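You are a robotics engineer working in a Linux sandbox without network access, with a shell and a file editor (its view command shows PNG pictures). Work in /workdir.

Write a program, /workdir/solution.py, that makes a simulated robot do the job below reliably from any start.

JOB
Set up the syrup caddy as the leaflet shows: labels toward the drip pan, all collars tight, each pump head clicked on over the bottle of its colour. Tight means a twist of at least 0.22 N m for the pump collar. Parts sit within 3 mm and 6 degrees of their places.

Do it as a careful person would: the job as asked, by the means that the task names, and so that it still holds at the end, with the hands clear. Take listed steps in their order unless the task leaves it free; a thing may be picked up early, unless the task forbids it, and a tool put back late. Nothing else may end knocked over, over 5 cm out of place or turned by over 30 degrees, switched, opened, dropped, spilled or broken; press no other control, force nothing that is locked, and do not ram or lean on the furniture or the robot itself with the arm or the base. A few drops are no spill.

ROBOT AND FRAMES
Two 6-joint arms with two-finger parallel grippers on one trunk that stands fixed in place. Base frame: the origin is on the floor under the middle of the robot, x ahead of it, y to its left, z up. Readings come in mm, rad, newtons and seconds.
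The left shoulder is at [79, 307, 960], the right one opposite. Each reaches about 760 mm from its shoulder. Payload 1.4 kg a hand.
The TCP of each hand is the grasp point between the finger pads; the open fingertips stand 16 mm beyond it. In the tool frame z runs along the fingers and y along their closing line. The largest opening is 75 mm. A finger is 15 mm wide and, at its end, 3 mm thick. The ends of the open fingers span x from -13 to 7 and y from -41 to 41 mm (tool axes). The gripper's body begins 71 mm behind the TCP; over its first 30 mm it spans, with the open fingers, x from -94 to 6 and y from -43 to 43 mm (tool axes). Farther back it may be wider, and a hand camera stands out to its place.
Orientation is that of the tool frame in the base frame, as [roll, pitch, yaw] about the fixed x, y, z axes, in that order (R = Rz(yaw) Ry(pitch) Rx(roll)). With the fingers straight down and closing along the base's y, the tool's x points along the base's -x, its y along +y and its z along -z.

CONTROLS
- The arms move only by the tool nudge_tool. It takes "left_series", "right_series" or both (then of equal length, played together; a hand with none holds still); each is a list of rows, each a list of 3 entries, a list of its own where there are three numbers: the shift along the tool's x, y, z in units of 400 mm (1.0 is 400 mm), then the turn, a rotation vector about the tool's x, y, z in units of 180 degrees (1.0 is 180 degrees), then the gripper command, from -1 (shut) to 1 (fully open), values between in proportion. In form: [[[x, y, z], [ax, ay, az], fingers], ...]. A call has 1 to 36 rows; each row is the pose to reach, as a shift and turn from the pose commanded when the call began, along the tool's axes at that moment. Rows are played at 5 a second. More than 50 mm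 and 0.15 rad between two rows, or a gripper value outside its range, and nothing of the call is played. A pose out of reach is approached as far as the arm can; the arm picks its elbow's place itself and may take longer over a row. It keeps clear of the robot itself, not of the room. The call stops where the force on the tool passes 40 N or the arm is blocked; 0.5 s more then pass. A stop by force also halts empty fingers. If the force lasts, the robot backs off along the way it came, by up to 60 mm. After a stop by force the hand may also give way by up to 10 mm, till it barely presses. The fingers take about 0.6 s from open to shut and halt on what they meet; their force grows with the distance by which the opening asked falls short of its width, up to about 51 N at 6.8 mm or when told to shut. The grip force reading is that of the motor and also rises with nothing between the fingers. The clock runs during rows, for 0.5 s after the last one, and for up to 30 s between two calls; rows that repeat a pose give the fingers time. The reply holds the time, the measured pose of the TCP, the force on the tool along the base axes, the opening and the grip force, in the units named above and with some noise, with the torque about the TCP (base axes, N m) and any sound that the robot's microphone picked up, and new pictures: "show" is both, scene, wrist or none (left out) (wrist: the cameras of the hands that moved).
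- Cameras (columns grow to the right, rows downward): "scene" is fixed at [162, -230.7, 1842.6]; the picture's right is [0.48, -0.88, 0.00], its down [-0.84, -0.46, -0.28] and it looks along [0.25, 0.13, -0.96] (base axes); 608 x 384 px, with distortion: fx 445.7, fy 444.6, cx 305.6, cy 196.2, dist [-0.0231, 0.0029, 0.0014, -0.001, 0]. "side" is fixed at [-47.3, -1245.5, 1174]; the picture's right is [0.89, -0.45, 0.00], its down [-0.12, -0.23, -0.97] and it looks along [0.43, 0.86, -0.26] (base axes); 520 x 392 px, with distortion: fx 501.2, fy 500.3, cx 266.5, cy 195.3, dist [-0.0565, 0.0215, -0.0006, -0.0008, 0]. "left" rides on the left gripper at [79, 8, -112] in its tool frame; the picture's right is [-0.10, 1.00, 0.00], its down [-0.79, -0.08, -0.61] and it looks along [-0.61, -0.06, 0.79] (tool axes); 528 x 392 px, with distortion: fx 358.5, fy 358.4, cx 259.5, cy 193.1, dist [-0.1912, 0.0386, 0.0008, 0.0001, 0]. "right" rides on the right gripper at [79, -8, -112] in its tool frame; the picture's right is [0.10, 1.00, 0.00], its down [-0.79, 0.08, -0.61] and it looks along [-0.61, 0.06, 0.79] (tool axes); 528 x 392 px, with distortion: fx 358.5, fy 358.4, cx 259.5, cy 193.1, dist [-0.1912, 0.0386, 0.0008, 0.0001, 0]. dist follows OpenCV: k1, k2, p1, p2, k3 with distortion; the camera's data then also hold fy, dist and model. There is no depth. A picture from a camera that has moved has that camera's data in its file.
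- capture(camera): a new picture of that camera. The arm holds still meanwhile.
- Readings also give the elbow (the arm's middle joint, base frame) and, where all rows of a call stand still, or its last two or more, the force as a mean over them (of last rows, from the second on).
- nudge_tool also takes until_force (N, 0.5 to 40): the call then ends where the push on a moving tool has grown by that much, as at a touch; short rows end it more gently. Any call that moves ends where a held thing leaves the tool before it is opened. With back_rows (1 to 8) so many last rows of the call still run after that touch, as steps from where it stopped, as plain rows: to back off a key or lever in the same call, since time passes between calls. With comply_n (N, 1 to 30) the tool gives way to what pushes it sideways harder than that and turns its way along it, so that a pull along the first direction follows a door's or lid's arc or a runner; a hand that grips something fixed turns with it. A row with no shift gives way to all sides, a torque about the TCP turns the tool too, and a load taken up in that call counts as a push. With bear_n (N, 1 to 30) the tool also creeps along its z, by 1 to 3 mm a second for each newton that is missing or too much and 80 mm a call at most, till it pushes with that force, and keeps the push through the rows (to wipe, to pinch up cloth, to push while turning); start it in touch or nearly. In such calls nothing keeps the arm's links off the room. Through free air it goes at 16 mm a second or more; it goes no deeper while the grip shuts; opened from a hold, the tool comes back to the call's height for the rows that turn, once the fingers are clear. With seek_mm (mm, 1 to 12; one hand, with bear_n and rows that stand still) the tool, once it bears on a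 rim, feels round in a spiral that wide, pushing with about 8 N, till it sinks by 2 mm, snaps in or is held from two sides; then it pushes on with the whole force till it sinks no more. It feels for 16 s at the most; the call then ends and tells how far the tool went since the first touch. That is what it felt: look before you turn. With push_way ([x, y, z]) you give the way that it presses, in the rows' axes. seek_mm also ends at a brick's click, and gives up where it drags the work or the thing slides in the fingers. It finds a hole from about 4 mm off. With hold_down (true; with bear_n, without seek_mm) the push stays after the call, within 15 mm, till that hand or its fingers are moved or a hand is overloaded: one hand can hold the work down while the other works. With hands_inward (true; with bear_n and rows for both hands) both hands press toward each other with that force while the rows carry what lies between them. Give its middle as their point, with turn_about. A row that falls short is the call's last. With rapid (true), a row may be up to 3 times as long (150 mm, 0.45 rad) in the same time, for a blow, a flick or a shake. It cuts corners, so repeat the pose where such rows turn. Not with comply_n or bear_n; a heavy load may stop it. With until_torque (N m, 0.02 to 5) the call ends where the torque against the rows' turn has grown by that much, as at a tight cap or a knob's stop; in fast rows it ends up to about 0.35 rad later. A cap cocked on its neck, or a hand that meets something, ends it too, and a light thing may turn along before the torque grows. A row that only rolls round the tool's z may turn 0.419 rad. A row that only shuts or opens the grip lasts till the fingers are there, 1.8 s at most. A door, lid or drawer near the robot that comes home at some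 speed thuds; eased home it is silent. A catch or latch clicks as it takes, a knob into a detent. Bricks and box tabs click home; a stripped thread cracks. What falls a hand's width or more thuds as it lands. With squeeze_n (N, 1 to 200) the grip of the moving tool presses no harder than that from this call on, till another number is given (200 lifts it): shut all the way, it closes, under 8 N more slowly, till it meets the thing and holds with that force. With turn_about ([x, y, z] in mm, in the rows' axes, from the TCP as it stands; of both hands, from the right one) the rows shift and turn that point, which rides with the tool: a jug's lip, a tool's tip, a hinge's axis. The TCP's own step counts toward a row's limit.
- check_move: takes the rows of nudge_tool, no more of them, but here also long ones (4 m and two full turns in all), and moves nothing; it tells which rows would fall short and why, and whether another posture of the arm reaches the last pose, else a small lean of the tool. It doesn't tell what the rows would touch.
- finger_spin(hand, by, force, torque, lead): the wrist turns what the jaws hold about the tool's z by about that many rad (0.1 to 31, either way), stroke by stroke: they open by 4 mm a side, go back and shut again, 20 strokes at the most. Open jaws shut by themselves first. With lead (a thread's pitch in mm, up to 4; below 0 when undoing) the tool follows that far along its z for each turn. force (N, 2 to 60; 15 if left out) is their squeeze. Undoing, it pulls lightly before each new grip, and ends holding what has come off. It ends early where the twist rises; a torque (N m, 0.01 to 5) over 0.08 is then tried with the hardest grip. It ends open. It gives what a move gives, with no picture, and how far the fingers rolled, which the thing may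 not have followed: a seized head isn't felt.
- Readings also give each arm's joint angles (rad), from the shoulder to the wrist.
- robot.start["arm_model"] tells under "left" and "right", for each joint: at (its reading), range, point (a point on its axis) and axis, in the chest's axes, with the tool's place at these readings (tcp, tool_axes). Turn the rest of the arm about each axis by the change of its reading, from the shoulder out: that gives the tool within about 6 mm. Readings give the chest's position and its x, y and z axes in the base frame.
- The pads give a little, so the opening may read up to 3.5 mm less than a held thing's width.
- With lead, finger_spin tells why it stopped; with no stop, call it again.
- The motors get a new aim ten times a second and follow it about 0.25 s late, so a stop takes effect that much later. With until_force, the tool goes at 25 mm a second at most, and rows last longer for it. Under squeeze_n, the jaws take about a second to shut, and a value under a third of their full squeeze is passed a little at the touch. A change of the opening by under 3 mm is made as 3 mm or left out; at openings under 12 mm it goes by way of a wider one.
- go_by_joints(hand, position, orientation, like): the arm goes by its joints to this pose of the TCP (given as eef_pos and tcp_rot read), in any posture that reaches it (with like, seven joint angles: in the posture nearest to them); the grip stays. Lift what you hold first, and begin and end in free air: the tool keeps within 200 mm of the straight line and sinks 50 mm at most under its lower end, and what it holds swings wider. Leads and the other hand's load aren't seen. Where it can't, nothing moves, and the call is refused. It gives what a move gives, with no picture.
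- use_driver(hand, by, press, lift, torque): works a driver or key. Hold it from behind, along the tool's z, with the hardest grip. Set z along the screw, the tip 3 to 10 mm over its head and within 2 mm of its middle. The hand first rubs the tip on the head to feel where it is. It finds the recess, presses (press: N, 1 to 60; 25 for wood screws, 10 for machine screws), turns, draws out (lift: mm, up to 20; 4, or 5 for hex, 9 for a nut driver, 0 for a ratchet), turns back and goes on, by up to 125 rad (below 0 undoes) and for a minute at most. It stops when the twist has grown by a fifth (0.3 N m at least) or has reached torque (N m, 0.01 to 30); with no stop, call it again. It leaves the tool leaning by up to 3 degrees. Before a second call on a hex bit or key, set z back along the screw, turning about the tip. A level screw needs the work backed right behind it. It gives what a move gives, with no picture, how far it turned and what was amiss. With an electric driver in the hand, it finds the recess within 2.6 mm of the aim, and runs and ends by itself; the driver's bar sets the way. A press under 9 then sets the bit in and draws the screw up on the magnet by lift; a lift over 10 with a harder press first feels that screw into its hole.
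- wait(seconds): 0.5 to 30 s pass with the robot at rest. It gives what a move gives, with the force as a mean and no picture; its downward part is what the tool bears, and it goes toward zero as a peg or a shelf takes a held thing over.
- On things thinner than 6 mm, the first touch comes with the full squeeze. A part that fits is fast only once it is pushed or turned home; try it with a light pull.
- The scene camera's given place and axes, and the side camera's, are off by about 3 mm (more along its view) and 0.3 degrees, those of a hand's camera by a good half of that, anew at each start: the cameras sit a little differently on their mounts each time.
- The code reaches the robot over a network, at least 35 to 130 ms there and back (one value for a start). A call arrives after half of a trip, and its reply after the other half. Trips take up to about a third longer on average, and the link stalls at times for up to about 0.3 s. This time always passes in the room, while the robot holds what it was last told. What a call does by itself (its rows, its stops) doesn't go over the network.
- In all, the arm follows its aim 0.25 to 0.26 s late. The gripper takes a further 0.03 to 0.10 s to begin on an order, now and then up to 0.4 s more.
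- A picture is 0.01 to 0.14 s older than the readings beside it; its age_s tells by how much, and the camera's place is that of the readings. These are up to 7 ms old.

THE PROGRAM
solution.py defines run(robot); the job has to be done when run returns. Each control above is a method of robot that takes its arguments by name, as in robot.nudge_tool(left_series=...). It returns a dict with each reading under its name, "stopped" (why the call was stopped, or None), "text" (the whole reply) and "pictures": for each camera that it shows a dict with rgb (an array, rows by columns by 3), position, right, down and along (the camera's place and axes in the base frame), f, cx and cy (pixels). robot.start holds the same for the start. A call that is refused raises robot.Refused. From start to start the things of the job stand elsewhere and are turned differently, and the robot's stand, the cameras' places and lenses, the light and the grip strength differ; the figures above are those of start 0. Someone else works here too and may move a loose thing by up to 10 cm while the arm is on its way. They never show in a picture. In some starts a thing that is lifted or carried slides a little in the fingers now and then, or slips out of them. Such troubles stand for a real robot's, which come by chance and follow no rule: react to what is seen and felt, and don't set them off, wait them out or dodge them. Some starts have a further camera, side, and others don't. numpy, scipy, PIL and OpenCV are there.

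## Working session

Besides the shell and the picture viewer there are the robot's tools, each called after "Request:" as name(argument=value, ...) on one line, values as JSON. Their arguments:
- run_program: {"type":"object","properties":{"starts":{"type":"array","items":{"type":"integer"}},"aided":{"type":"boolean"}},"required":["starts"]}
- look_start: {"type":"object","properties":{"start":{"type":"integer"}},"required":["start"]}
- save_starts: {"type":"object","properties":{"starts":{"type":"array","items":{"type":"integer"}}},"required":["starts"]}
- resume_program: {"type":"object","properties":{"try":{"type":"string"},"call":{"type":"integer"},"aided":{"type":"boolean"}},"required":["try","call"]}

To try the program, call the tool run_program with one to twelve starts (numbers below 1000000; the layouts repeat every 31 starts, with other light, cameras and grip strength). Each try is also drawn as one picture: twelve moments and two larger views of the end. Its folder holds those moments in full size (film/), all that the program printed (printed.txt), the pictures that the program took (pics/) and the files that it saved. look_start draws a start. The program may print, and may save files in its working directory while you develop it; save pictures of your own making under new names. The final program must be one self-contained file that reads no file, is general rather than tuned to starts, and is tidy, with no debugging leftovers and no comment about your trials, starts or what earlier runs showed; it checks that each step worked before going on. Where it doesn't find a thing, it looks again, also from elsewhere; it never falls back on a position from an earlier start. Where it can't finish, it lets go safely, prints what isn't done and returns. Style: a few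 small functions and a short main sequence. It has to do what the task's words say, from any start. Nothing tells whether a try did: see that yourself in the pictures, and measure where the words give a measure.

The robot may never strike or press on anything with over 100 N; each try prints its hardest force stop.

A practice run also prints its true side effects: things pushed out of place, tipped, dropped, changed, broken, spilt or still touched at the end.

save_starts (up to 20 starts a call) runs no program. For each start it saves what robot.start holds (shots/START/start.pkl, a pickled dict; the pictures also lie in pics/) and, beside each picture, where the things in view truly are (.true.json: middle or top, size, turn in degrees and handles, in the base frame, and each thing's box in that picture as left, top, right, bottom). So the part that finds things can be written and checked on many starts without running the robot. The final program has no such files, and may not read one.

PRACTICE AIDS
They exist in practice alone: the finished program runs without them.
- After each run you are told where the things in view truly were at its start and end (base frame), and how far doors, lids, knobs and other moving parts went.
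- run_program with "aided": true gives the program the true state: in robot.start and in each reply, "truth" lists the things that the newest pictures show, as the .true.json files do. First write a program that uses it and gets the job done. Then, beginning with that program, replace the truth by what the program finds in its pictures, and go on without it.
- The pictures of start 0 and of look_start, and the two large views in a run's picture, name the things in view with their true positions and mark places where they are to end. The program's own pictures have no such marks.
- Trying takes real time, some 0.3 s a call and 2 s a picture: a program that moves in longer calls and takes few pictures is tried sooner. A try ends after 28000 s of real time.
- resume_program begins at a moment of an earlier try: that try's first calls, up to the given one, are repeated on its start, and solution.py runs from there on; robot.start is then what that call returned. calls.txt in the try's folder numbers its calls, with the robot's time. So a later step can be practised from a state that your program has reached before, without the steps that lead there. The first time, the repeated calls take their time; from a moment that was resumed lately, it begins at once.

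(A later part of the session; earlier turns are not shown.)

```bash
cd /workdir; cat e_dip.py; cat src/80_steps.py; wc -l src/*.py
```

```text
del STEPS[1:]
def dip_variant(self,ramp):
    turn = flat(yaw=np.pi * (self.seat()[:3, 1] @ self.cell.caddy.pose()[:3, 1] < 0))
    axes = (self.seat() @ turn)[:3, :3]
    def edge_at(x, y, z, roll=DIP):
        dipped = pose(rot([roll, 0, 0]), (x, y - 20, z)) @ flat(0, 20)
        return self.seat() @ turn @ dipped @ turn @ inv(self.thing.local())
    def slide(place, force):
        path=self.arm.line([edge_at(*place)], 2)
        self.arm.follow(path, axes @ force)
        if ramp: pass
    for n,y in enumerate((3, 4.5, 2)):
        self.line_up(lambda gap: edge_at(0, y, 7 + gap))
        for way in (0, 1, -1):
            slide((3 * way, y, 1), (2 * way, 0, -2))
        if self.height() < 5.5:
            if ramp:
                slide((0, -1.5, 1), (0, 0, -2))
                self.arm.follow([edge_at(0,-1.5,1)]*3, [axes@(0,-f,-2) for f in (.8,1.6,2.5)])
            else: slide((0, -1.5, 1), (0, -2.5, -2))
            slide((0, -1, -1, 0), (0, -1.5, -3))
            for j,sideways in enumerate(((0, 0), (2, 1), (-2, -1), (2, -1), (-2, 1))):
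                self.arm.press(self.at(-1.5), axes @ (*sideways, -3))
                if self.height() < 1.5:
                    return n,j
        self.arm.relax()
    return 'fail'
def many(self):
    for k in range(12):
        try: r=dip_variant(self,k%2)
        except Stopped as e: r='STOP'
        say('DIPRES',k%2,r,rel())
        if k==11 and r not in ('STOP','fail'): return
        self.arm.relax();self.arm.glide([shifted(self.arm.pose(),UP*18)],6);self.arm.glide([self.at(24)],8)
    raise Failed('dip')
Fitting.dip=many
# ---------------------------------------------------------------- picking up and setting down

SQUEEZE = {"pan": 30, "bottle": 40, "pump": 30, "collar": 30, "head": 200}


def confirm(cell, thing, expected):
    """Makes sure that the last picture showed a thing about where it was expected."""
    if thing.agreement is None or thing.missing:
        if thing.parent:
            cell.belief.loosen(thing.slot, spread(3, 3, 0.02, 0.05))
            look_at(cell, carry(thing.pose(), thing.shape.middle), 300)
        if thing.missing or not thing.parent:
            (thing.base if thing.base.missing else thing).lose()
        raise Failed(f"the {thing.name} does not show where it was")
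    off = untwist(inv(expected) @ thing.pose())
    if norm(off[:3]) > 12 or abs(off[5]) > 0.3:
        raise Failed(f"the {thing.name} has moved")


def reach_for(cell, arm, thing, target, opening):
    """Brings the open hand to the pose that target() gives, looking twice at the thing on the way."""
    expected = thing.pose()
    cell.travel(arm, backed_off(target(), 55), opening)
    cell.look(arm)
    confirm(cell, thing, expected)
    arm.glide([backed_off(target(), 24)], 14)
    cell.look(arm)
    confirm(cell, thing, expected)
    arm.settle(backed_off(target(), 24), within=3)
    arm.glide([target()], 9)
    if arm.miss(target())[2] < -7:
        arm.glide([backed_off(target(), 55)], 14)
        thing.caution *= 5
        raise Failed(f"the hand meets something on its way to the {thing.name}")
    arm.settle(target(), within=1.5, tries=2)


def gripped(arm, thing):
    return -7.5 < arm.opening - GRIP_WIDTH[thing.kind] < 3


def take_hold(arm, thing, turn):
    """Lets a gripped part ride on the hand: the pads have centred it and set it upright between them."""
    T = inv(arm.pose()) @ thing.pose() @ turn
    axis = unit(T[:3, 2] * [1, 0, 1])
    T[:3, :3] = rot(np.cross(T[:3, 2], axis)) @ T[:3, :3]
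    if thing.kind in ("pan", "bottle"):
        T = T @ flat(yaw=np.pi / 4 - (np.arctan2(T[1, 0], T[1, 1]) + np.pi / 4) % (np.pi / 2))
    T[1, 3] = 0
    thing.note_seat()
    thing.put(T, spread(1.2, 1.2, 0.015, 0.03), arm)
    arm.held, thing.form = thing, thing.kind


def grip(cell, thing, arm, grasp, start):
    """Grips a part; start is that one of its like-looking poses to which the grasp belongs."""
    turn, opening = inv(thing.pose()) @ start, GRIP_WIDTH[thing.kind] + max(finger_room(thing), 5)
    reach_for(cell, arm, thing, lambda: thing.pose() @ turn @ grasp, opening)
    arm.fingers(0, squeeze_n=SQUEEZE[thing.kind])
    if not gripped(arm, thing):
        raise Failed(f"the fingers missed the {thing.name}")
    take_hold(arm, thing, turn)


def pick(cell, thing, move):
    rise = lift_of(thing)
    grip(cell, thing, move.arm, GRASPS[thing.form][move.grip], move.start)
    move.arm.glide([shifted(move.arm.pose(), UP * rise)], 12)


def look_holding(cell, arm):
    if not gripped(arm, arm.held):
        raise Failed(f"the {arm.held.name} has left the fingers")
    cell.look(arm)


def check_caddy(cell):
    """Makes sure that the last picture showed the caddy, or something on it, where it was."""
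    measured = [t for t in cell.things if t.base is cell.caddy and t.agreement is not None]
    if measured and all(t.missing for t in measured):
        cell.caddy.lose()
        raise Failed("the caddy has moved")


def open_and_withdraw(arm, opening):
    arm.relax()
    arm.held = None
    arm.fingers(opening)
    arm.glide([backed_off(arm.pose(), 55)], 14)


def let_go(cell, arm, parent, T, doubt, room):
    """Opens the fingers by room, draws back and checks that the part is at the pose T on its parent."""
    thing = arm.held
    thing.put(T, doubt, parent)
    open_and_withdraw(arm, arm.opening + room)
    expected = thing.pose()
    cell.look(arm)
    confirm(cell, thing, expected)


def set_down(cell, arm, spot):
    thing = arm.held
    cell.travel(arm, shifted(spot @ inv(thing.local()), UP * 20))
    look_holding(cell, arm)
    T = spot @ inv(thing.local())
    arm.glide([shifted(T, UP * 6)], 8)
    arm.follow(arm.line([shifted(T, UP * -2)], 3), -1.5 * UP)
    thing.form = max(FORMS[thing.kind], key=lambda form: SHAPES[form].rest[2, :3] @ spot[2, :3])
    P = thing.pose() @ inv(SHAPES[thing.form].rest)
    let_go(cell, arm, None, flat(*P[:2, 3], TABLE, yaw_of(P)), spread(2 + 2 * thing.toppled, 0.3, 0.002, 0.04), 16)


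def put_down(cell, arm, place):
    """Leaves the held part at a place on the table, or a pump in the rack."""
    if arm.held.kind == "pump" and place[2, 2] > 0.9:
        T = inv(cell.rack.pose()) @ place
        arm.held.seats.append((cell.rack, T))
        Fitting(cell, arm, lambda: cell.rack.pose() @ T).carry_out()
        let_go(cell, arm, cell.rack, T, spread(1.5, 1, 0.02, 0), 12)
    else:
        set_down(cell, arm, place)


def move_aside(cell, thing, move):
    """Carries out a move to a resting place; tells whether there was one."""
    if move:
        pick(cell, thing, move)
        put_down(cell, move.arm, move.end)
    return bool(move)


def with_room(cell, thing, plan, kept=()):
    """The move that plan() gives. If it gives none, the small parts that hinder one are first moved aside."""
    move = plan()
    if move:
        return move
    loose = [t for t in cell.things if t.parent is None and t not in (thing, cell.caddy, cell.rack, cell.pan)]
    with supposing(dict.fromkeys(loose)):
        move = plan()
    for other in loose:
        if move and hinders(other, thing, move):
            move_aside(cell, other, stopover(cell, other, kept=[*kept, (SHAPES[thing.kind], move.end)]))
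    return plan()


def stand_up(cell, thing):
    """Turns a part that has toppled, move by move, till it is upright."""
    for _ in range(5):
        if not thing.toppled or not move_aside(cell, thing, with_room(cell, thing, lambda: righting_move(cell, thing))):
            break
    if thing.toppled:
        raise Failed(f"there is no way to stand the {thing.name} up")


def fetch(cell, thing, goal):
    """Gets a part into a grip in which it can be put at goal(); gives the arm and the turn it will have there."""
    stand_up(cell, thing)
    for _ in range(4):
        move = with_room(cell, thing, lambda: next_move(cell, thing, goal()))
        if move and move.final:
            turn = inv(goal()) @ move.end
            pick(cell, thing, move)
            return move.arm, turn
        if not move_aside(cell, thing, move):
            break
    raise Failed(f"there is no way to reach the {thing.name} or its place")


# ---------------------------------------------------------------- fitting parts together

RIMS = {"pan": [(7, 0)], "bottle": [(30, 0)], "pump": [(100, 0), (28, 72)], "collar": [(38, 0), (11, 15)],
        "head": [(12, 0)]}
PECKS = [(0, 0), (0, 0), (1.5, 0), (-1.5, 0), (0, 1.5), (0, -1.5)]
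SEATED = {"pan": spread(0.7, 1, 0.005, 0.004), "bottle": spread(0.8, 0.7, 0.004, 0.03),
          "pump": spread(0.7, 1, 0.01, 0), "collar": spread(0.7, 1.5, 0.01, 0), "head": spread(0.5, 1, 0.01, 0.07)}


class Fitting:
    """A held part on its way into the seat whose pose seat() gives."""

    def __init__(self, cell, arm, seat):
        self.cell, self.arm, self.thing, self.seat = cell, arm, arm.held, seat

    def at(self, height, x=0.0, y=0.0):
        return self.seat() @ flat(x, y, height) @ inv(self.thing.local())

    def offset(self, lead=0):
        """Where the part's axis, at the height lead, is from the seat."""
        return carry(inv(self.seat()) @ self.thing.pose(), UP * lead)

    def height(self):
        return self.offset()[2]

    def line_up(self, target, lead=0):
        """Brings the part just over a rim, to target(gap), minding its axis at the height lead."""
        self.arm.glide([target(9)], 8)
        look_holding(self.cell, self.arm)
        check_caddy(self.cell)
        point = carry(self.thing.local(), UP * lead)
        self.arm.settle(target(9), point, 1, 2)
        self.arm.glide([target(4)], 2.5)
        self.arm.settle(target(4), point, 0.7, 2)

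    def passes(self, rim, T):
        """Whether the part sinks past a rim under a light push; a head then has to stand a firm one."""
        head = self.thing.kind == "head"
        for force in (5, 9) if head else (4,):
            if self.height() > rim - 4:
                self.arm.press(T, -force * UP)
        return self.height() < rim - 4 and (not head or self.push())

    def enter(self, rim, lead):
        """Gets the part past a rim that it meets at that height, trying round about if it lands on it."""
        drift = np.zeros(2)
        for peck in PECKS:
            x, y = peck - drift
            self.line_up(lambda gap: self.at(rim + gap, x, y), lead)
            self.arm.follow(self.arm.line([self.at(rim - 6, x, y)], 1.5))
            drift += (self.offset(lead)[:2] - peck) / 2
            if self.passes(rim, self.at(rim - 6, x, y)):
                return
            self.arm.relax()
        raise Failed(f"the {self.thing.name} does not go in")

    def sink(self):
        """Lowers the part to its seat; a bottle may get there early, having slid a little in the fingers."""
        for rim, lead in RIMS[self.thing.kind]:
            self.enter(rim, lead)
        self.arm.follow(self.arm.line([self.at(-2)], 3))
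        for force in (2, 5, 5):
            self.arm.press(self.at(-2), -force * UP)
            if self.height() < 2.5:
                return
        if self.thing.kind != "bottle" or self.height() > 10:
            raise Failed(f"the {self.thing.name} does not go all the way down")

    def dip(self):
        """Dips the pan's front edge into the recess, slides it to the wall and lays the pan flat."""
        turn = flat(yaw=np.pi * (self.seat()[:3, 1] @ self.cell.caddy.pose()[:3, 1] < 0))
        axes = (self.seat() @ turn)[:3, :3]

        def edge_at(x, y, z, roll=DIP):
            dipped = pose(rot([roll, 0, 0]), (x, y - 20, z)) @ flat(0, 20)
            return self.seat() @ turn @ dipped @ turn @ inv(self.thing.local())

        def slide(place, force):
            self.arm.follow(self.arm.line([edge_at(*place)], 2), axes @ force)

        for y in (3, 4.5, 2):
            self.line_up(lambda gap: edge_at(0, y, 7 + gap))
            for way in (0, 1, -1):
                slide((3 * way, y, 1), (2 * way, 0, -2))
            if self.height() < 5.5:
                slide((0, -1.5, 1), (0, -2.5, -2))
                slide((0, -1, -1, 0), (0, -1.5, -3))
                for sideways in ((0, 0), (2, 1), (-2, -1), (2, -1), (-2, 1)):
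                    self.arm.press(self.at(-1.5), axes @ (*sideways, -3))
                    if self.height() < 1.5:
                        return
            self.arm.relax()
        raise Failed("the pan does not go into its recess")

    def push(self):
        """Pushes a head till it snaps on, as long as it is on its stem; tells whether it is."""
        self.arm.heard, on_stem = "", True
        with suppress(Stopped):
            for force in (14, 22, 30, 30):
                if on_stem and "snap" not in self.arm.heard:
                    self.arm.bear(self.at(0), force)
                    on_stem = -12 < self.height() < 5.5
            self.arm.resume()
        self.thing.clicked = "snap" in self.arm.heard
        if self.height() < -12:
            raise Failed(f"the {self.thing.name} has slid off its stem")
        return on_stem or self.thing.clicked

    def carry_out(self):
        """Takes the part to its seat and fits it; draws it out again if it does not go in."""
        kind, seat = self.thing.kind, self.seat()
        self.cell.travel(self.arm, self.at(WAY_IN[kind] + 4))
        try:
            if kind == "head":
                self.enter(*RIMS[kind][0])
            elif kind == "pan":
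                self.dip()
            else:
                self.sink()
        except Failed:
            self.arm.relax()
            self.arm.glide([shifted(self.arm.pose(), UP * (seat[2, 3] + WAY_IN[kind] - self.thing.pose()[2, 3]))], 8)
            raise


def sits(thing, parent, T):
    """Whether a part is at the pose T on its parent, or at one that looks the same."""
    if thing.parent is not parent:
        return False
    off, turns, leeway = inv(T) @ thing.local(), TURNS[thing.kind], 3.5 if thing.kind == "head" else 5
    return norm(off[:3, 3]) < 3 and abs(wrap(yaw_of(off) * turns)) / turns < leeway * DEG


def install(cell, thing, parent, T):
    """Puts a part into its seat, which has the pose T on the parent."""
    if sits(thing, parent, T):
        return
    arm, turn = fetch(cell, thing, lambda: parent.pose() @ T)
    thing.seats.append((parent, T @ turn))
    Fitting(cell, arm, lambda: parent.pose() @ T @ turn).carry_out()
    let_go(cell, arm, parent, T @ turn, SEATED[thing.kind], 5 if thing is cell.pan else 12)
    if not sits(thing, parent, T):
        raise Failed(f"the {thing.name} does not sit right")


def view_pan(cell):
    """Measures the pan afresh, from so far that its ends show; off the caddy it may lean on something."""
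    pan = cell.pan
    pan.put(pan.local(), spread(4, 2, 0.02, 0.02) if pan.parent else spread(6, 6, 0.06, 0.04), pan.parent)
    picture = look_at(cell, pan.pose()[:3, 3], 300)
    confirm(cell, pan, pan.pose())
    pan.guess = pan.guess @ flat(bars_off(picture, pan, cell.things) * BAR_PITCH)


def refit(cell, head, T):
    """Takes a new grip on a head that sits on its stem, turns it to the pose T and pushes it home."""
    pump, hold = head.parent, cheapest(puts_of(cell, head, head.pose()))
    if not hold:
        raise Failed(f"there is no way to reach the {head.name}")
    grip(cell, head, hold.arm, GRASPS["head"][hold.grip], hold.pose)
    fitting = Fitting(cell, hold.arm, lambda: pump.pose() @ T)
    hold.arm.follow(hold.arm.line([fitting.at(fitting.height())], 4))
    if not head.clicked:
        fitting.push()
    let_go(cell, hold.arm, pump, T, SEATED["head"], 12)


def view_faces(cell, bottle, faces):
    """Has a hand look at one of these faces of a bottle; tells whether a hand could."""
    T, views = bottle.pose(), []
    for cost, arm, view in viewpoints(cell, carry(T, UP * 65), 260, cell.arms):
        back = inv(view @ arm.camera.guess)
        for k in faces:
            hidden = any(shape.hides(carry(inv(P) @ T @ quarter(k), LABEL), inv(back @ P)[:3, 3]).mean() > 0.3
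                         for shape, P in cell.obstacles(bottle))
            if facing(back @ T @ quarter(k)) > 0.35 and not hidden:
                views.append((cost - 4 * facing(back @ T @ quarter(k)), arm, view))
    if views:
        cell.travel(*cheapest(views)[1:], 75)
        cell.look(cell.active)
    return bool(views)


def front_face(cell, bottle):
    """The face that bears a bottle's label; the hands look round the bottle, or move it, till that is clear."""
    stand_up(cell, bottle)
    for attempt in range(6):
        faces = label_candidates(bottle)
        if len(faces) == 1:
            return faces[0]
        if attempt == 3 or not view_faces(cell, bottle, faces):
            move_aside(cell, bottle, stopover(cell, bottle))
    raise Failed(f"the label of the {bottle.name} is not to be seen")


# ---------------------------------------------------------------- screwing a collar on

PITCH, MOST_TURN = 2.0, 26
TIGHT = 0.45  # N m as read: the 0.22 that is asked for, and room for the joints' friction


def strokes(cell, collar):
    """The arm, its lean and the longest run of headings (falling) through which it can turn a collar."""
    place, obstacles, runs = collar.pose()[:3, 3] + UP * TIP_HEIGHT["collar"], cell.obstacles(collar), []
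    yaws = np.arange(180, -181, -10) * DEG
    for arm in cell.arms:
        for tilt in (15, 10, 20, 25, 30, 35, 40):
            poses = [by_tip(place, yaw, tilt * DEG) for yaw in yaws]
            good = np.array([arm.slack(T) > 0.2 and arm.slack(backed_off(T, 55)) > 0.03 for T in poses])
            good &= clearance(obstacles, poses, hand_balls(48)) > 2
            for span in np.split(np.arange(len(yaws)), np.flatnonzero(np.diff(good)) + 1):
                if good[span[0]] and len(span) > 3:
                    runs.append((abs(tilt - 15) / 4 - len(span) - (arm is cell.active), arm, tilt * DEG, yaws[span]))
    if not runs:
        raise Failed("there is no room to turn the collar")
    return cheapest(runs)[1:]


class Screwing:
    """A hand that turns a collar, stroke by stroke."""

    def __init__(self, cell, collar):
        self.collar = collar
        self.arm, self.tilt, yaws = strokes(cell, collar)
        self.first, self.middle, self.last = yaws[0], yaws[len(yaws) // 2], yaws[-1]

    def at(self, yaw):
        return by_tip(self.collar.pose()[:3, 3] + UP * TIP_HEIGHT["collar"], yaw, self.tilt)

    def arc(self, a, b):
        return [self.at(yaw) for yaw in np.linspace(a, b, int(abs(a - b) / 0.125) + 2)[1:]]

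    def swing_back(self, yaw):
        self.arm.fingers(48)
        self.arm.follow(self.arc(yaw, self.first))
        self.arm.settle(self.at(self.first), within=2, tries=1)

    def end_stroke(self):
        """Notes how far the collar has gone down its thread, and swings back for the next stroke."""
        turned = (self.first - yaw_of(self.arm.pose()) + 0.3) % (2 * np.pi) - 0.3
        self.collar.guess = shifted(self.collar.guess, -UP * turned * PITCH / (2 * np.pi))
        self.swing_back(self.first - turned)

    def run_down(self):
        """A stroke with a light grip; tells whether the collar has met its seat."""
        self.arm.fingers(0, squeeze_n=14)
        if not gripped(self.arm, self.collar):
            raise Failed("the fingers missed the collar")
        try:
            self.arm.follow(self.arc(self.first, self.last), until_torque=0.15)
        except Stopped:
            return True
        return False

    def wrench(self):
        """A short stroke with the hardest grip; tells whether it has reached the full twist."""
        self.arm.fingers(0, squeeze_n=200)
        for yaw in np.arange(self.first, max(self.last, self.first - 60 * DEG), -6 * DEG)[1:]:
            self.arm.follow([self.at(yaw)])
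            if self.arm.moment[2] > TIGHT:
                return True
        return False


def tighten(cell, collar):
    """Runs a collar down its thread, then twists it tight."""
    hand = Screwing(cell, collar)
    reach_for(cell, hand.arm, collar, lambda: hand.at(hand.middle), 50)
    hand.swing_back(hand.middle)
    for _ in range(int(MOST_TURN / (hand.first - hand.last)) + 4):
        if hand.run_down():
            hand.end_stroke()
            if hand.wrench():
                break
        hand.end_stroke()
    else:
        raise Failed("the collar does not get tight")
    open_and_withdraw(hand.arm, 48)
    cell.belief.loosen(collar.slot, spread(0.5, 1.5, 0.01, 0))
    cell.belief.loosen(collar.parent.slot, spread(0.6, 0, 0.003, 0.04))
    cell.look(hand.arm)


# ---------------------------------------------------------------- bringing the caddy within reach

CADDY_GRASPS = [by_tip((x, 28, 28), yaw * DEG, tilt * DEG) for x in (-39, 39) for yaw in (90, 270)
                for tilt in (25, 35, 45)]


def distance_out(place, arms):
    return min(np.hypot(place[0] - 60, place[1] - 300 * arm.s) for arm in arms)


def pan_puts(cell, T):
    """The ways to put the pan in if the caddy stood at the pose T."""
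    with supposing({cell.caddy: T}):
        return puts_of(cell, cell.pan, T @ flat(*RECESS))


def overreach(cell, T):
    """By about how much the caddy at the pose T stands too far off for the hands to fit the next parts."""
    if cell.pan.parent is not cell.caddy:
        return 30 * max(min([hold.cost for hold in pan_puts(cell, T)] + [10]) - 2.5, 0)
    pockets = carry(T, np.array(list(POCKETS.values()), float))
    by_rack = [min(cell.arms, key=lambda arm: distance_out(cell.rack.pose()[:2, 3], [arm]))]
    return max(0, *(max(distance_out(p, cell.arms) - 465, distance_out(p, by_rack) - 560) for p in pockets))


def sweep(cell, goal):
    return [cell.caddy.pose()] + between(cell.caddy.pose(), goal, 20, 1)


def in_the_way(cell, goal):
    """The loose things that the caddy would come near on its way to the goal."""
    backs, found = [inv(T) for T in sweep(cell, goal)], []
    for thing in cell.things:
        if thing.parent is None and thing is not cell.caddy:
            rim = carry(thing.pose(), thing.shape.footprint)
            gaps = cell.caddy.shape.distance(np.stack([carry(back, rim) for back in backs])).min(1)
            if gaps.min() < min(20, gaps[0] - 3):
                found.append(thing)
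    return found


def near_place(cell, fixed):
    """The best place for the caddy: within easy reach, well on the table, and with little in the way."""
    T = cell.caddy.pose()
    best = 3 * overreach(cell, T), T
    for x, y in sorted(((x, y) for x in range(0, -261, -15) for y in range(-200, 201, 20)), key=norm):
        goal, cost = shifted(T, (x, y, 0)), 20 + 0.15 * np.hypot(x, y)
        corner = carry(goal, cell.caddy.shape.footprint).min(0)
        if cost < best[0] and goal[0, 3] > 330 and corner[0] > cell.low[0] + 20 and corner[1] > cell.sides[0] - 30:
            cost += sum(np.inf if t in fixed else 100 if t is cell.pan else 45 for t in in_the_way(cell, goal))
            if cost < best[0]:
                best = cheapest([best, (cost + 3 * overreach(cell, shifted(goal, (8, 0, 0))), goal)])
    return best[1]


def caddy_hold(cell, goal):
    """The arm and the grasp with which the caddy can be taken all the way to the goal."""
    obstacles, options = cell.obstacles(*[t for t in cell.things if t.rests_on(cell.caddy)]), []
    for arm in cell.arms:
        for grasp in CADDY_GRASPS:
            path = [T @ grasp for T in sweep(cell, goal)]
            path += [backed_off(path[0], 55), backed_off(path[-1], 55)]
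            gap = clearance(obstacles, path, hand_balls(46)).min()
            options.append((strain(arm, path) + 20 / max(gap, 1e-3) + abs(tilt_of(grasp) - 0.7), arm, grasp))
    cost, arm, grasp = cheapest(options)
    if cost > 20:
        raise Failed("no hand can get at the caddy")
    return arm, grasp


def haul(arm, caddy, shift):
    """Eases the gripped caddy's weight and pulls it along, the harder the more it trails."""
    end, way, pull = shifted(arm.pose(), shift), unit(shift), 5.0
    for _ in range(int(norm(shift) / 30) + 6):
        left = arm.miss(end) @ way
        if left < 8 or not gripped(arm, caddy):
            break
        aim = shifted(end, -way * max(left - 30, 0))
        arm.follow(arm.line([aim], 6), 5 * UP + pull * way)
        pull = np.clip(pull + 0.1 * arm.miss(aim) @ way, 0, 14)


def drag(cell, goal):
    """Takes the caddy by a wall between two pockets and slides it to the goal."""
    caddy, (arm, grasp) = cell.caddy, caddy_hold(cell, goal)
    reach_for(cell, arm, caddy, lambda: caddy.pose() @ grasp, 46)
    arm.fingers(0, squeeze_n=200)
    if not gripped(arm, caddy):
        caddy.lose()
        raise Failed("the fingers missed the caddy")
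    try:
        haul(arm, caddy, (goal[:3, 3] - caddy.pose()[:3, 3]) * [1, 1, 0])
    finally:
        arm.relax()
        T = flat(yaw=yaw_of(arm.pose()) - yaw_of(grasp))
        place = carry(arm.pose(), TIP) - carry(T @ grasp, TIP)
        caddy.put(shifted(T, [*place[:2], TABLE]), spread(5, 0.3, 0.002, 0.04))
    open_and_withdraw(arm, 46)
    expected = caddy.pose()
    cell.look(arm)
    confirm(cell, caddy, expected)
    look_at(cell, caddy.pose()[:3, 3], 340, [arm])


def clear_away(cell, thing, goal):
    """Moves a part off the caddy's way to the goal; tells whether there was room for it."""
    kept = [(cell.caddy.shape, T) for T in sweep(cell, goal)]
    puts = pan_puts(cell, goal) if thing is cell.pan else ()
    return move_aside(cell, thing, with_room(cell, thing, lambda: stopover(cell, thing, puts, kept), kept))


def bring_near(cell):
    """Clears the way and slides the caddy to where the hands can work over it."""
    fixed = [cell.rack]
    for _ in range(10):
        goal = near_place(cell, fixed)
        if np.allclose(goal, cell.caddy.pose()):
            return
        blocking = in_the_way(cell, goal)
        if not blocking:
            drag(cell, goal)
        elif not clear_away(cell, blocking[0], goal):
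            fixed.append(blocking[0])


  129 src/10_geometry.py
  146 src/20_shapes.py
  297 src/30_belief.py
  173 src/40_find.py
  168 src/50_arm.py
  119 src/60_plan.py
  250 src/70_cell.py
  125 src/75_moves.py
  577 src/80_steps.py
   45 src/85_recover.py
   85 src/90_main.py
 2114 total
```

```bash
cd /workdir; ls runs | tail -30; ls runs/046_start56 runs/046_start56/film runs/046_start56/o | head -120; grep -h "passed its limit at" runs/*/say.txt | grep XX | sed 's/.*passed its limit at \([0-9]*\) N.*/\1/' | sort -n | uniq -c; grep -l "passed its limit at" runs/0[2-4]*/say.txt runs/0[2-4]*/calls.txt 2>/dev/null
```

```text
042_start50
042_start54
043_start43
043_start44
043_start45
043_start46
043_start48
043_start49
043_start51
043_start54
044_start46
044_start51
045_start248
045_start249
045_start250
045_start251
045_start252
045_start253
045_start254
045_start255
045_start256
045_start257
045_start258
045_start259
046_start244
046_start253
046_start44
046_start45
046_start55
046_start56
runs/046_start56:
calls.txt
film
film.png
o
pics
printed.txt
say.txt
solution.py

runs/046_start56/film:
00_0s.png
01_22s.png
02_64s.png
03_87s.png
04_125s.png
05_156s.png
06_216s.png
07_269s.png
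08_372s.png
09_459s.png
10_598s.png
11_604s.png

runs/046_start56/o:
0000.cell
0003.jpg
0003.pkl
0005.jpg
0005.pkl
0007.jpg
0007.pkl
0010.jpg
0010.pkl
0012.cell
0012.jpg
0012.pkl
0015.jpg
0015.pkl
0017.jpg
0017.pkl
0023.jpg
0023.pkl
0029.jpg
0029.pkl
0032.jpg
0032.pkl
0034.jpg
0034.pkl
0043.jpg
0043.pkl
0046.jpg
0046.pkl
0049.jpg
0049.pkl
0051.jpg
0051.pkl
0057.jpg
0057.pkl
0073.jpg
0073.pkl
0091.jpg
0091.pkl
0109.jpg
0109.pkl
0125.jpg
0125.pkl
0135.jpg
0135.pkl
0145.jpg
0145.pkl
0159.jpg
0159.pkl
0168.jpg
0168.pkl
0177.jpg
0177.pkl
0190.jpg
0190.pkl
0201.jpg
0201.pkl
0212.jpg
0212.pkl
0226.jpg
0226.pkl
0237.jpg
0237.pkl
0245.jpg
0245.pkl
0255.jpg
0255.pkl
0264.jpg
0264.pkl
0275.jpg
0275.pkl
0287.jpg
0287.pkl
0297.jpg
0297.pkl
0313.jpg
0313.pkl
0325.jpg
0325.pkl
0334.jpg
0334.pkl
0345.jpg
0345.pkl
0358.jpg
0358.pkl
0368.jpg
0368.pkl
0378.jpg
0378.pkl
0391.jpg
0391.pkl
0402.jpg
0402.pkl
0413.jpg
0413.pkl
0425.cell
      3 40
      1 204
runs/042_start45/say.txt
runs/042_start46/say.txt
runs/043_start44/say.txt
runs/046_start56/say.txt
```

```bash
cd /workdir; cat src/50_arm.py; cat src/20_shapes.py; cat src/85_recover.py src/90_main.py src/75_moves.py
```

```text
# ---------------------------------------------------------------- an arm

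TIP = np.array([1.0, 0.0, 16.0])
STIFFNESS = np.array([80, 80, 80, 10, 10, 10]) * 1000.0
FRICTION = np.array([4.5, 13, 9.5, 7, 7.5, 6]) / 1000
BACKLASH = np.array([3.6, 0.8, 0.3, 0.2, 1.3, 1.2]) / 1000
WOBBLE = np.array([1.5, 1.2, 1.2, 2, 2, 2]) / 1000
WEIGHT = {"bottle": 2.2, "pan": 0.8}


class Failed(Exception):
    """A step did not work."""


class Stopped(Failed):
    """The robot stopped a move before its end."""


class Arm:
    """Moves one arm by true poses: the readings are corrected by the estimated errors of its joints."""

    lost = False

    def __init__(self, robot, side, belief):
        self.robot, self.side, self.s, self.belief = robot, side, SIDES[side], belief
        self.foot = Frame(belief, flat(60, 300 * self.s, 920), spread(3, 3, 0.007, 0.004))
        self.zero = belief.slot([0.012, 0.012, 0.012, 0.05, 0.04, 0.05])
        self.wobble = belief.slot(WOBBLE)
        self.q, self.play, self.bias, self.friction = None, np.zeros(6), np.zeros(6), FRICTION
        self.grip, self.held, self.heard = 1.0, None, ""
        self.note(robot.start)
        self.command = self.reading
        mount = inv(self.reading) @ camera_pose(robot.start["pictures"][side])
        self.camera = Frame(belief, mount, spread(1.5, 3, 0.0025, 0.0025), self)

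    def note(self, reply):
        self.opening, self.moment = reply[f"{self.side}_width"], reply[f"{self.side}_moment"]
        self.heard += "".join(line for line in reply.get("text", "").splitlines() if line.startswith("heard"))
        turn = Rotation.from_euler("xyz", reply[f"{self.side}_tcp_rot"]).as_matrix()
        self.reading, self.joints = pose(turn, reply[f"{self.side}_eef_pos"]), reply[f"{self.side}_joint angles"]
        q = inverse(self.s, self.reading)
        if self.q is not None:
            self.play = np.clip(self.play - (q - self.q), -BACKLASH, BACKLASH)
            moved = np.abs(q - self.q).max()
            self.belief.fade(self.wobble, WOBBLE, np.exp(-moved / 0.3 - 0.15 * min(moved / 0.005, 1)))
        self.q = q

    def error(self, q):
        """What the joints' true angles have over their readings."""
        sag = [0, 0.003 * (0.6 + np.sin(q[1])), 0.005, 0, 0, 0]
        return self.belief.x[self.zero] + self.belief.x[self.wobble] + sag

    def mounting(self):
        return self.foot.pose() @ inv(self.foot.guess)

    def pose(self):
        return self.mounting() @ forward(self.s, self.q + self.play + self.error(self.q))[0]

    def jacobian(self):
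        J, screws = self.foot.jacobian(), forward(self.s, self.q + self.error(self.q))[1]
        J[:, self.zero] = J[:, self.wobble] = screws
        return J

    def angles(self, T):
        """The readings that the joints have at a true pose."""
        q = inverse(self.s, inv(self.mounting()) @ T)
        return q - self.error(q)

    def slack(self, T):
        """How far the joints stay from their limits at a true pose."""
        q = self.angles(T)
        return min((q - LOW).min(), (HIGH - q).min())

    def picture(self):
        data = self.robot.capture(camera=self.side)["pictures"][self.side]
        return Picture(data, self.camera, self.opening)

    def send(self, poses, **options):
        """Plays commanded poses, as the robot reckons them."""
        path = [self.command]
        for T in poses:
            path += between(path[-1], T, 48, 0.145)
        for k in range(1, len(path), 36):
            steps = [untwist(inv(self.command) @ T) for T in path[k:k + 36]]
            rows = [[list(d[:3] / 400), list(d[3:] / np.pi), float(self.grip)] for d in steps]
            reply = self.robot.nudge_tool(**{f"{self.side}_series": rows}, **options)
            self.note(reply)
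            self.command = path[k:k + 36][-1]
            if reply["stopped"] or "out of reach" in reply["text"]:
                self.resume()
                raise Stopped(reply["stopped"] or "the pose is out of reach")

    def resume(self):
        """Commands the pose that the arm has reached."""
        self.command = forward(self.s, self.q + self.bias)[0]
        angles = Rotation.from_matrix(self.command[:3, :3]).as_euler("xyz")
        try:
            self.note(self.robot.go_by_joints(hand=self.side, position=list(self.command[:3, 3]),
                                              orientation=list(angles), like=list(self.joints)))
        except self.robot.Refused:
            self.command = self.reading

    def spring(self, q, force):
        """The joint offsets that make the finger tips bear their load and press with a force (N, base axes)."""
        T, screws = forward(self.s, q + self.error(q))
        force = force + UP * (WEIGHT.get(self.held.kind, 0) if self.held else 0)
        return screws.T @ np.r_[force, np.cross(carry(T, TIP), force)] / STIFFNESS

    def follow(self, path, forces=(0, 0, 0), **options):
        """Goes along true poses, each joint led by its friction; gives the joints' shortfall and last ways."""
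        rows, way, last = [], np.zeros(6), self.q + self.play
        for T, force in zip(path, np.broadcast_to(forces, (len(path), 3))):
            q = self.angles(T)
            way, last = np.clip(way + (q - last) / 0.0008, -1, 1), q
            motor = q + BACKLASH * way - self.play * (1 - np.abs(way))
            rows.append(forward(self.s, motor + self.bias + self.friction * way + self.spring(q, force))[0])
        self.send(rows + rows[-1:], **options)
        return motor - self.q, way

    def line(self, stops, step):
        """Poses from here through the stops, slowing down toward the end."""
        path = [self.pose()]
        for T in stops:
            path += between(path[-1], T, step, min(step / 200, 0.13))
        rest = untwist(inv(path[-1]) @ path[-2])
        if norm(rest[:3]) + 200 * norm(rest[3:]) > 6:
            path[-1:-1] = [path[-1] @ twist(rest * share) for share in (0.4, 0.1)]
        return path[1:]

    def glide(self, stops, step=30.0):
        """Goes through free air, and learns from it how the joints trail their commands."""
        start = self.q
        short, way = self.follow(self.line(stops, step))
        if np.abs(short).max() > 0.1:
            self.resume()
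            raise Stopped("the arm fell short")
        gain = 0.4 + 0.5 * min(np.abs(self.q - start).max() / 0.3, 1)
        self.bias = np.clip(self.bias + gain * short * np.abs(way), -0.04, 0.04)
        self.friction = np.clip(self.friction + (0.9 - gain) / 4 * short * way, 0.5 * FRICTION, 1.8 * FRICTION)

    def miss(self, T, point=TIP):
        return carry(T, point) - carry(self.pose(), point)

    def settle(self, T, point=TIP, within=1.0, tries=3):
        """Brings a point of the tool's frame to where it is at the pose T."""
        for _ in range(tries):
            if norm(self.miss(T, point) * [1, 1, 0.5]) < within:
                break
            self.glide([T], 8)

    def press(self, T, force, rows=4):
        """Builds up a force at the finger tips while they stay at a pose."""
        self.follow([T] * rows, np.outer(np.linspace(0.4, 1, rows), force))

    def bear(self, T, force):
        """Raises the push at a pose to a force; leading the joints by most of it keeps it straight down."""
        ramp = np.minimum(force + np.arange(-7, 5), force)
        self.follow([T] * len(ramp), np.outer(ramp, -0.6 * UP), bear_n=force, push_way=list(-self.command[2, :3]))

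    def relax(self):
        """Takes the push off what the hand touches."""
        self.follow([self.pose()])

    def fingers(self, opening, **options):
        self.grip = min(opening / 37.5 - 1, 1)
        self.send([self.command] * 2, **options)


# ---------------------------------------------------------------- shapes of the parts

def box(x, y, z0, z1, a, b, corner=0.0, fillet=0.0):
    """An upright prism about (x, y) with half widths a and b."""
    return x, y, z0, z1, a, b, corner, fillet


def rod(z0, z1, radius, fillet=0.0):
    return box(0, 0, z0, z1, radius, radius, radius, fillet)


def line(a, b, radius=0.0):
    """Edge samples: place, direction and the radius by which the edge is rounded."""
    a, b = np.array(a, float), np.array(b, float)
    n = max(2, int(norm(b - a)))
    return np.c_[a + np.outer((np.arange(n) + 0.5) / n, b - a), np.tile(unit(b - a), (n, 1)), np.full(n, radius)]


def moved(T, edges):
    return np.c_[carry(T, edges[:, :3]), edges[:, 3:6] @ T[:3, :3].T, edges[:, 6]]


def ring(x, y, z, a, b, corner=0.0, radius=0.0):
    parts = []
    for k in range(4):
        p, q = (a - corner, b - corner) if k % 2 == 0 else (b - corner, a - corner)
        n = int(corner * np.pi / 2)
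        t = (np.arange(n) + 0.5) / max(n, 1) * np.pi / 2
        c, s = np.cos(t), np.sin(t)
        E = np.c_[p + corner * c, q + corner * s, 0 * t, -s, c, 0 * t, np.full(n, radius)]
        if q > 0.5:
            E = np.vstack([line((p + corner, -q, 0), (p + corner, q, 0), radius), E])
        parts.append(moved(flat(x, y, z, k * np.pi / 2), E))
    return np.vstack(parts)


def edges_of(x, y, z0, z1, a, b, corner, fillet):
    corners = sorted({(x + i * (a - corner), y + j * (b - corner)) for i in (-1, 1) for j in (-1, 1)})
    rings = [ring(x, y, z, a - fillet, b - fillet, corner - fillet, fillet) for z in (z0 + fillet, z1 - fillet)]
    return np.vstack(rings + [line((*c, z0 + fillet), (*c, z1 - fillet), corner) for c in corners])


def panel(y, x, z0, z1):
    corners = [(x, y, z0), (-x, y, z0), (-x, y, z1), (x, y, z1)]
    return np.vstack([line(corners[i - 1], corners[i]) for i in range(4)])


class Shape:
    rest = np.eye(4)

    def __init__(self, solids, marks=(), plain=(), keep=None):
        """The edges of the solids and the marks show in pictures; plain solids only take up room."""
        self.solids = np.array([*solids, *plain], float)
        self.edges = np.vstack([edges_of(*s) for s in solids] + list(marks))
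        if keep:
            self.edges = self.edges[keep(*self.edges[:, :3].T)]
        self.hulls = [np.vstack([ring(x, y, z, a, b, corner)[::3, :3] for z in (z0, z1)])
                      for x, y, z0, z1, a, b, corner, _ in self.solids]
        x, y, z0, z1, a, b = self.solids.T[:6]
        low, high = np.c_[x - a, y - b, z0].min(0), np.c_[x + a, y + b, z1].max(0)
        self.middle, self.radius = (low + high) / 2, norm(high - low) / 2

    @cached_property
    def footprint(self):
        return np.vstack([np.vstack(self.hulls)[::4] * [k, k, 0] for k in (1, 0.4)]) + 7.5 * UP

    def distance(self, points):
        """Signed distance of points from the surface."""
        nearest = np.inf
        for x, y, z0, z1, a, b, corner, fillet in self.solids:
            u, v = np.abs(points[..., 0] - x) - a + corner, np.abs(points[..., 1] - y) - b + corner
            u = np.hypot(np.maximum(u, 0), np.maximum(v, 0)) + np.minimum(np.maximum(u, v), 0) - corner + fillet
            v = np.abs(points[..., 2] - (z0 + z1) / 2) - (z1 - z0) / 2 + fillet
            d = np.hypot(np.maximum(u, 0), np.maximum(v, 0)) + np.minimum(np.maximum(u, v), 0) - fillet
            nearest = np.minimum(nearest, d)
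        return nearest

    def hides(self, points, eye):
        ways = unit(eye - points)
        along = ((self.middle - points) * ways).sum(1)
        near = norm(points + ways * np.maximum(along, 0)[:, None] - self.middle, axis=1) < self.radius
        first = np.maximum(along - self.radius, 0)[near, None]
        steps = first + np.linspace(0, 1, 40) ** 1.6 * (along[near, None] + self.radius - first)
        near[near] = self.distance(points[near, None] + ways[near, None] * steps[..., None]).min(1) < -0.4
        return near

    def outline(self, eye, every):
        """Places and directions of the edges and silhouettes that the eye sees."""
        E = self.edges[::every]
        across = unit(np.cross(E[:, 3:6], E[:, :3] - eye))
        round_ = E[:, 6] > 0
        E, across = np.vstack([E, E[round_]]), np.vstack([across, -across[round_]])
        points = E[:, :3] + across * E[:, 6:]
        real = (E[:, 6] == 0) | (self.distance(points + 0.5 * across) > 0.48)
        real[real] = ~self.hides(points[real], eye)
        return points[real], E[real, 3:6]


class Toppled(Shape):
    def __init__(self, upright, tip, spin):
        """A shape spun about its axis and tipped over; rest is the pose that the upright shape then has."""
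        T = pose(rot([0, tip, 0])) @ flat(yaw=spin)
        self.rest = T = shifted(T, -np.r_[carry(T, upright.middle)[:2], carry(T, np.vstack(upright.hulls))[:, 2].min()])
        self.edges, self.hulls = moved(T, upright.edges), [carry(T, hull) for hull in upright.hulls]
        self.upright, self.middle, self.radius = upright, carry(T, upright.middle), upright.radius

    def distance(self, points):
        return self.upright.distance(carry(inv(self.rest), points))


def bottle_shape(half, corner):
    return Shape([box(0, 0, 1.2, 106.3, half, half, corner, corner), rod(106.3, 109.5, 15), rod(118, 126.1, 13)],
                 [ring(0, 0, 126.1, 8.2, 8.2, 8.2), line((0, 0, 110), (0, 0, 118), 12.3)], [rod(109, 119, 12.3)])


POCKETS = {"yellow": (-78, 28, 12), "red": (0, 28, 12), "blue": (78, 28, 12)}
RECESS, BAR_PITCH = (0, -38, 12), 11
SHAPES = {
    "caddy": Shape([box(0, 28, 19, 42, 120, 37), box(0, 0, 0, 19, 120, 65)],
                   [ring(x, y, 42, 24, 24) for x, y, _ in POCKETS.values()]
                   + [ring(0, -38, 19, 101.5, 20.6), panel(-9.2, 55, 26.9, 40.2)],
                   [box(0, 28, 0, 42, 120, 37)], lambda x, y, z: (z > 4) & ((y < -8.9) | (abs(z - 19) > 0.1))),
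    "pan": Shape([box(0, 0, 0, 18, 100.2, 20, 6)],
                 [line((x + d, -16, 17.7), (x + d, 16, 17.7)) for x in range(-88, 89, BAR_PITCH) for d in (-1.6, 1.6)],
                 keep=lambda x, y, z: z > 1),
    "bottle": bottle_shape(22.6, 3.5),
    "squeezed bottle": bottle_shape(22.0, 3.9),
    "rack": Shape([box(0, 0, 92, 112, 95, 20), box(0, 0, 0, 8, 95, 35)] + [box(x, 0, 8, 92, 5, 20) for x in (-90, 90)],
                  keep=lambda x, y, z: (z > 2) & ((abs(x) < 94.9) | (abs(z - 92) > 0.1))),
    "pump": Shape([rod(0, 70, 2.6), rod(72, 100, 7.5), rod(100, 102.5, 12.1), rod(102.5, 122.3, 7), rod(122.3, 134, 4)],
                  keep=lambda x, y, z: (z < 67) | (z > 71)),
    "collar": Shape([rod(0, 15.5, 17.55)], [ring(0, 0, 15.5, 7.5, 7.5, 7.5), ring(0, 0, 0, 14, 14, 14)]),
    "head": Shape([rod(0, 15, 11.4), rod(17, 25, 13.4, 1.7)],
                  [line((0, -15, 20), (0, -35, 19.5), 3.5), line((0, -37.3, 18), (0, -40.3, 12.5), 3.5),
                   ring(0, 0, 0, 4.3, 4.3, 4.3)],
                  [rod(14, 18, 11.4), box(0, -25, 16.7, 22.9, 3.1, 14, 3.1, 3.1), box(0, -39, 12, 20, 2, 2, 2)],
                  lambda x, y, z: (y < -14) | (z < 14) | (z > 18.8)),
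}
TOPPLED = {"lying bottle": ("bottle", 90, 0), "lying pump": ("pump", 84, 0),
           "collar on edge": ("collar", 90, 0), "upturned collar": ("collar", 180, 0),
           "head on its left": ("head", 83, 14), "head on its right": ("head", 83, 166),
           "upturned head": ("head", 180, 0)}
SHAPES |= {form: Toppled(SHAPES[kind], tip * DEG, spin * DEG) for form, (kind, tip, spin) in TOPPLED.items()}
FORMS = {kind: [kind] + [form for form in TOPPLED if TOPPLED[form][0] == kind] for kind in SHAPES}


# ---------------------------------------------------------------- after a mishap

def put_away(cell, arm):
    """Puts the held part down again, upright if its grip allows that."""
    thing, obstacles = arm.held, cell.obstacles(arm.held)
    for form in FORMS[thing.kind]:
        best = cheapest(stance(arm, thing, inv(thing.local()), place, height, obstacles, arm.opening + 14)
                        for place, height in resting_places(cell, thing, form))
        if best and best[1] is not None:
            return put_down(cell, arm, best[1])
    raise Failed(f"there is no place to put the {thing.name} back")


def rise(cell, arm):
    """Draws a hand that is down among the parts back and up, as far as that is free."""
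    start, balls = arm.pose(), hand_balls(arm.opening)
    path = [backed_off(start, by) for by in range(15, 151, 15)]
    free = (clearance(cell.obstacles(arm.held), path, balls) > 3) & [arm.slack(T) > 0.06 for T in path]
    reach = np.argmin(np.r_[free, False])
    if reach and start[2, 3] < TABLE + 220:
        arm.glide([path[reach - 1]], 20)


def free_hands(cell):
    """Gets the hands empty and clear of the parts after a step has failed."""
    for arm in cell.arms:
        if arm.held and not gripped(arm, arm.held):
            arm.held.lose()
            arm.held = None
        if arm.grip == -1 and not arm.held:
            open_and_withdraw(arm, arm.opening + 12)
    if cell.active and len(cell.things) < len(cell.parts):
        rise(cell, cell.active)
    for arm in cell.arms:
        if arm.held:
            locate(cell, cell.caddy)
            locate(cell, cell.rack)
            put_away(cell, arm)


def find_lost(cell):
    for thing in cell.parts:
        locate(cell, thing)


# ---------------------------------------------------------------- the job

def put_pan(cell):
    if cell.pan.parent is not cell.caddy:
        bring_near(cell)
        if cell.pan.seats or cell.pan.last_place is not None:
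            view_pan(cell)
    install(cell, cell.pan, cell.caddy, flat(*RECESS))
    view_pan(cell)
    if not sits(cell.pan, cell.caddy, flat(*RECESS)):
        raise Failed("the pan does not lie in its recess")


def put_bottle(cell, k):
    bottle = cell.bottles[k]
    front = front_face(cell, bottle)
    install(cell, bottle, cell.caddy, flat(*POCKETS[bottle.colour]) @ quarter(-front))
    if bottle.faces[front] < 0.3:
        view_faces(cell, bottle, [front])
    if label_candidates(bottle) != [front]:
        raise Failed(f"the label of the {bottle.name} faces the wrong way")


def put_pump(cell, k):
    """The pumps are taken from the near end of the rack."""
    free = [pump for pump in cell.pumps if pump.parent not in cell.bottles[:k]]
    pump = min(free, key=lambda t: t.pose()[0, 3] if t.parent is cell.rack else -1)
    install(cell, pump, cell.bottles[k], flat(z=26))


def put_collar(cell, k):
    install(cell, cell.collars[k], cell.bottles[k], flat(z=122))


def tighten_collar(cell, k):
    if cell.collars[k].parent is not cell.bottles[k]:
        put_collar(cell, k)
    tighten(cell, cell.collars[k])


def put_head(cell, k):
    head, pump = cell.heads[k], next(pump for pump in cell.pumps if pump.parent is cell.bottles[k])
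    T = flat(z=122, yaw=yaw_of(cell.caddy.pose()) - yaw_of(pump.pose()))
    if head.parent is not pump:
        install(cell, head, pump, T)
    if not (head.clicked and sits(head, pump, T)):
        refit(cell, head, T)
    if not (head.clicked and sits(head, pump, T)):
        raise Failed(f"the {head.name} does not click on straight")


def for_each_colour(name, step):
    return [(name.format(colour), partial(step, k=k)) for k, colour in enumerate(POCKETS)]


STEPS = [("lay the drip pan in", put_pan),
         ("slide the caddy within reach", bring_near),
         *for_each_colour("stand the {} bottle in", put_bottle),
         *for_each_colour("put a pump into the {} bottle", put_pump),
         *for_each_colour("put a collar on the {} bottle", put_collar),
         *for_each_colour("tighten the {} bottle's collar", tighten_collar),
         *for_each_colour("click the {} head on", put_head)]


def attempt(cell, name, *actions):
    """Carries out a step, starting it afresh a few times if need be; tells whether it worked."""
    for _ in range(5):
        try:
            for action in actions:
                action(cell)
            return True
        except (Failed, cell.robot.Refused) as trouble:
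            print(f"Trouble in the step '{name}': {trouble}")
    return False


def run(robot):
    cell = Cell(robot)
    going = attempt(cell, "find the parts", survey)
    for name, step in STEPS:
        going = going and attempt(cell, name, free_hands, find_lost, step)
        if not going:
            print("Not done:", name)
    if not attempt(cell, "draw the hands clear", free_hands, Cell.retire):
        print("Not done: draw the hands clear")
# ---------------------------------------------------------------- choosing grips

Hold = namedtuple("Hold", "cost arm grip pose")
Move = namedtuple("Move", "cost arm grip start end final")


@contextmanager
def supposing(poses):
    """Plans as if some loose parts stood at other poses, or (None) were not there."""
    guesses = {thing: thing.guess for thing in poses}
    for thing, T in poses.items():
        thing.guess = None if T is None else T @ inv(thing.pose()) @ thing.guess
    yield
    for thing, guess in guesses.items():
        thing.guess = guess


def holds(cell, thing, place, rise, room, like=None):
    """The ways to hold a part at a place, the cheapest first; like limits them to the grips of other holds."""
    obstacles, grasps, found = cell.obstacles(thing), GRASPS[thing.form], []
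    everything = [(arm, grip) for arm in cell.arms for grip in range(len(grasps))]
    for arm, grip in everything if like is None else list({(hold.arm, hold.grip): 0 for hold in like})[:40]:
        cost, turned = stance(arm, thing, grasps[grip], place, rise, obstacles, GRIP_WIDTH[thing.kind] + room)
        if turned is not None:
            found.append(Hold(cost + awkwardness(turned, grasps[grip]), arm, grip, turned))
    return sorted(found, key=lambda hold: hold.cost)


def lift_of(thing):
    return WAY_IN[thing.kind] if thing.parent else 25


def finger_room(thing):
    """The room that the fingers want round a part; beside the pan in the caddy they have to edge their way in."""
    return -2 if thing.kind == "pan" and thing.parent else GRIP_ROOM[thing.kind]


def picks_of(cell, thing):
    return holds(cell, thing, thing.pose() @ thing.shape.rest, lift_of(thing), finger_room(thing))


def puts_of(cell, thing, goal):
    grasps = GRASPS[thing.kind]
    puts = holds(cell, thing, goal, WAY_IN[thing.kind], 3 if thing is cell.pan else 8)
    if thing is cell.pan:
        dipped = goal @ pose(rot([DIP, 0, 0])) @ inv(goal)
        puts = [hold for hold in puts if hold.arm.slack(dipped @ hold.pose @ grasps[hold.grip]) > 0.15]
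    excess = [tilt_of(grasps[hold.grip]) - MOST_TILT[thing.kind] * DEG for hold in puts]
    puts = [hold._replace(cost=hold.cost + (over > 0) * (4 + 20 * over)) for hold, over in zip(puts, excess)]
    return sorted(puts, key=lambda hold: hold.cost)


def pairs(picks, puts):
    return [Move(a.cost + b.cost, a.arm, a.grip, a.pose, b.pose, True)
            for a in picks for b in puts if (a.arm, a.grip) == (b.arm, b.grip)]


def free_spots(cell, thing, shape, kept=()):
    """For a few roomy places on the table, the poses in which a part can rest there, upright or as a toppled shape."""
    grid = np.array([[x, y, TABLE] for x in range(260, 541, 20) for y in np.arange(*cell.sides, 20)], float)
    alike = TURNS[thing.kind] if abs(shape.rest[2, 2]) > 0.9 else 1
    turns = [flat(yaw=yaw * DEG) for yaw in range(0, 360 // alike, 30)]
    points = np.stack([grid[:, None] + carry(T, shape.footprint) for T in turns], 1)
    room = cell.room(points, [(t.shape, t.pose()) for t in cell.things if t is not thing])
    room[points[..., 1].max(-1) > cell.sides[1]] = 0
    if kept:
        room[cell.room(points, kept) < 23] = 0
    most = room.max(1)
    cost = np.abs(grid[:, 0] - 380) + 0.5 * np.abs(grid[:, 1]) - 4 * np.minimum(most, 60) + 100 * (most < 22)
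    cost[most < 12] = np.inf
    for _ in range(14):
        k = cost.argmin()
        if cost[k] < np.inf:
            yield [shifted(T, grid[k]) @ shape.rest for T, gap in zip(turns, room[k]) if gap >= min(22, most[k] - 2)]
        cost[norm(grid - grid[k], axis=1) < 60] = np.inf


def stopover(cell, thing, puts=(), kept=()):
    """The cheapest move to a spot clear of the shapes in kept, with the cost of going on to one of the puts."""
    picks, moves = picks_of(cell, thing), []
    enough = sum(found[0].cost for found in (picks, puts) if found) + 4
    for spots in free_spots(cell, thing, thing.shape, kept):
        for spot in spots:
            onward = cheapest(pairs(holds(cell, thing, spot, 25, GRIP_ROOM[thing.kind], puts), puts))
            if onward or not puts:
                moves += [move._replace(cost=move.cost + 1 + (onward.cost if puts else 0), final=False)
                          for move in pairs(picks, holds(cell, thing, spot, 25, 14, picks))]
        if moves and cheapest(moves).cost < enough:
            break
    return cheapest(moves)


def next_move(cell, thing, goal):
    """The move of a part to its goal, or to a spot on the way where the grip is changed."""
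    picks, puts = picks_of(cell, thing), puts_of(cell, thing, goal)
    move = cheapest(pairs(picks, puts))
    if thing.kind != "pump" and picks and puts and (not move or move.cost > picks[0].cost + puts[0].cost + 3):
        move = cheapest(filter(None, (move, stopover(cell, thing, puts))))
    return move


def resting_places(cell, thing, form):
    """The poses in which a part can be left in a form, each with the height from which it is lowered."""
    if form != "pump":
        return [(spot, 25) for spots in free_spots(cell, thing, SHAPES[form]) for spot in spots]
    taken = [pump.local() for pump in cell.pumps if pump.parent is cell.rack]
    return [(cell.rack.pose() @ T, WAY_IN["pump"]) for T in RACK_HOLES if all(norm((T - P)[:3, 3]) > 20 for P in taken)]


def righting_move(cell, thing):
    """The move that turns a toppled part a quarter toward upright, or lays it so that this can be done."""
    forms = [form for form in FORMS[thing.kind] if 0.5 < SHAPES[form].rest[2, 2] - thing.shape.rest[2, 2] < 1.5]
    puts = [hold for form in forms for place, rise in resting_places(cell, thing, form)
            for hold in holds(cell, thing, place, rise, 14)]
    puts.sort(key=lambda hold: hold.cost)
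    return cheapest(pairs(picks_of(cell, thing), puts)) or puts and stopover(cell, thing, puts)


def hinders(other, thing, move):
    """Whether another part stands in the way of a move, or of the hand that makes it."""
    hand = [backed_off(T @ GRASPS[thing.form][move.grip], by) for T in (move.start, move.end) for by in (0, 55)]
    gap = SHAPES[thing.kind].distance(carry(inv(move.end) @ other.pose(), other.shape.footprint)).min()
    return gap < 23 or clearance([(other.shape, other.pose())], hand, hand_balls(60)).min() < 5
```

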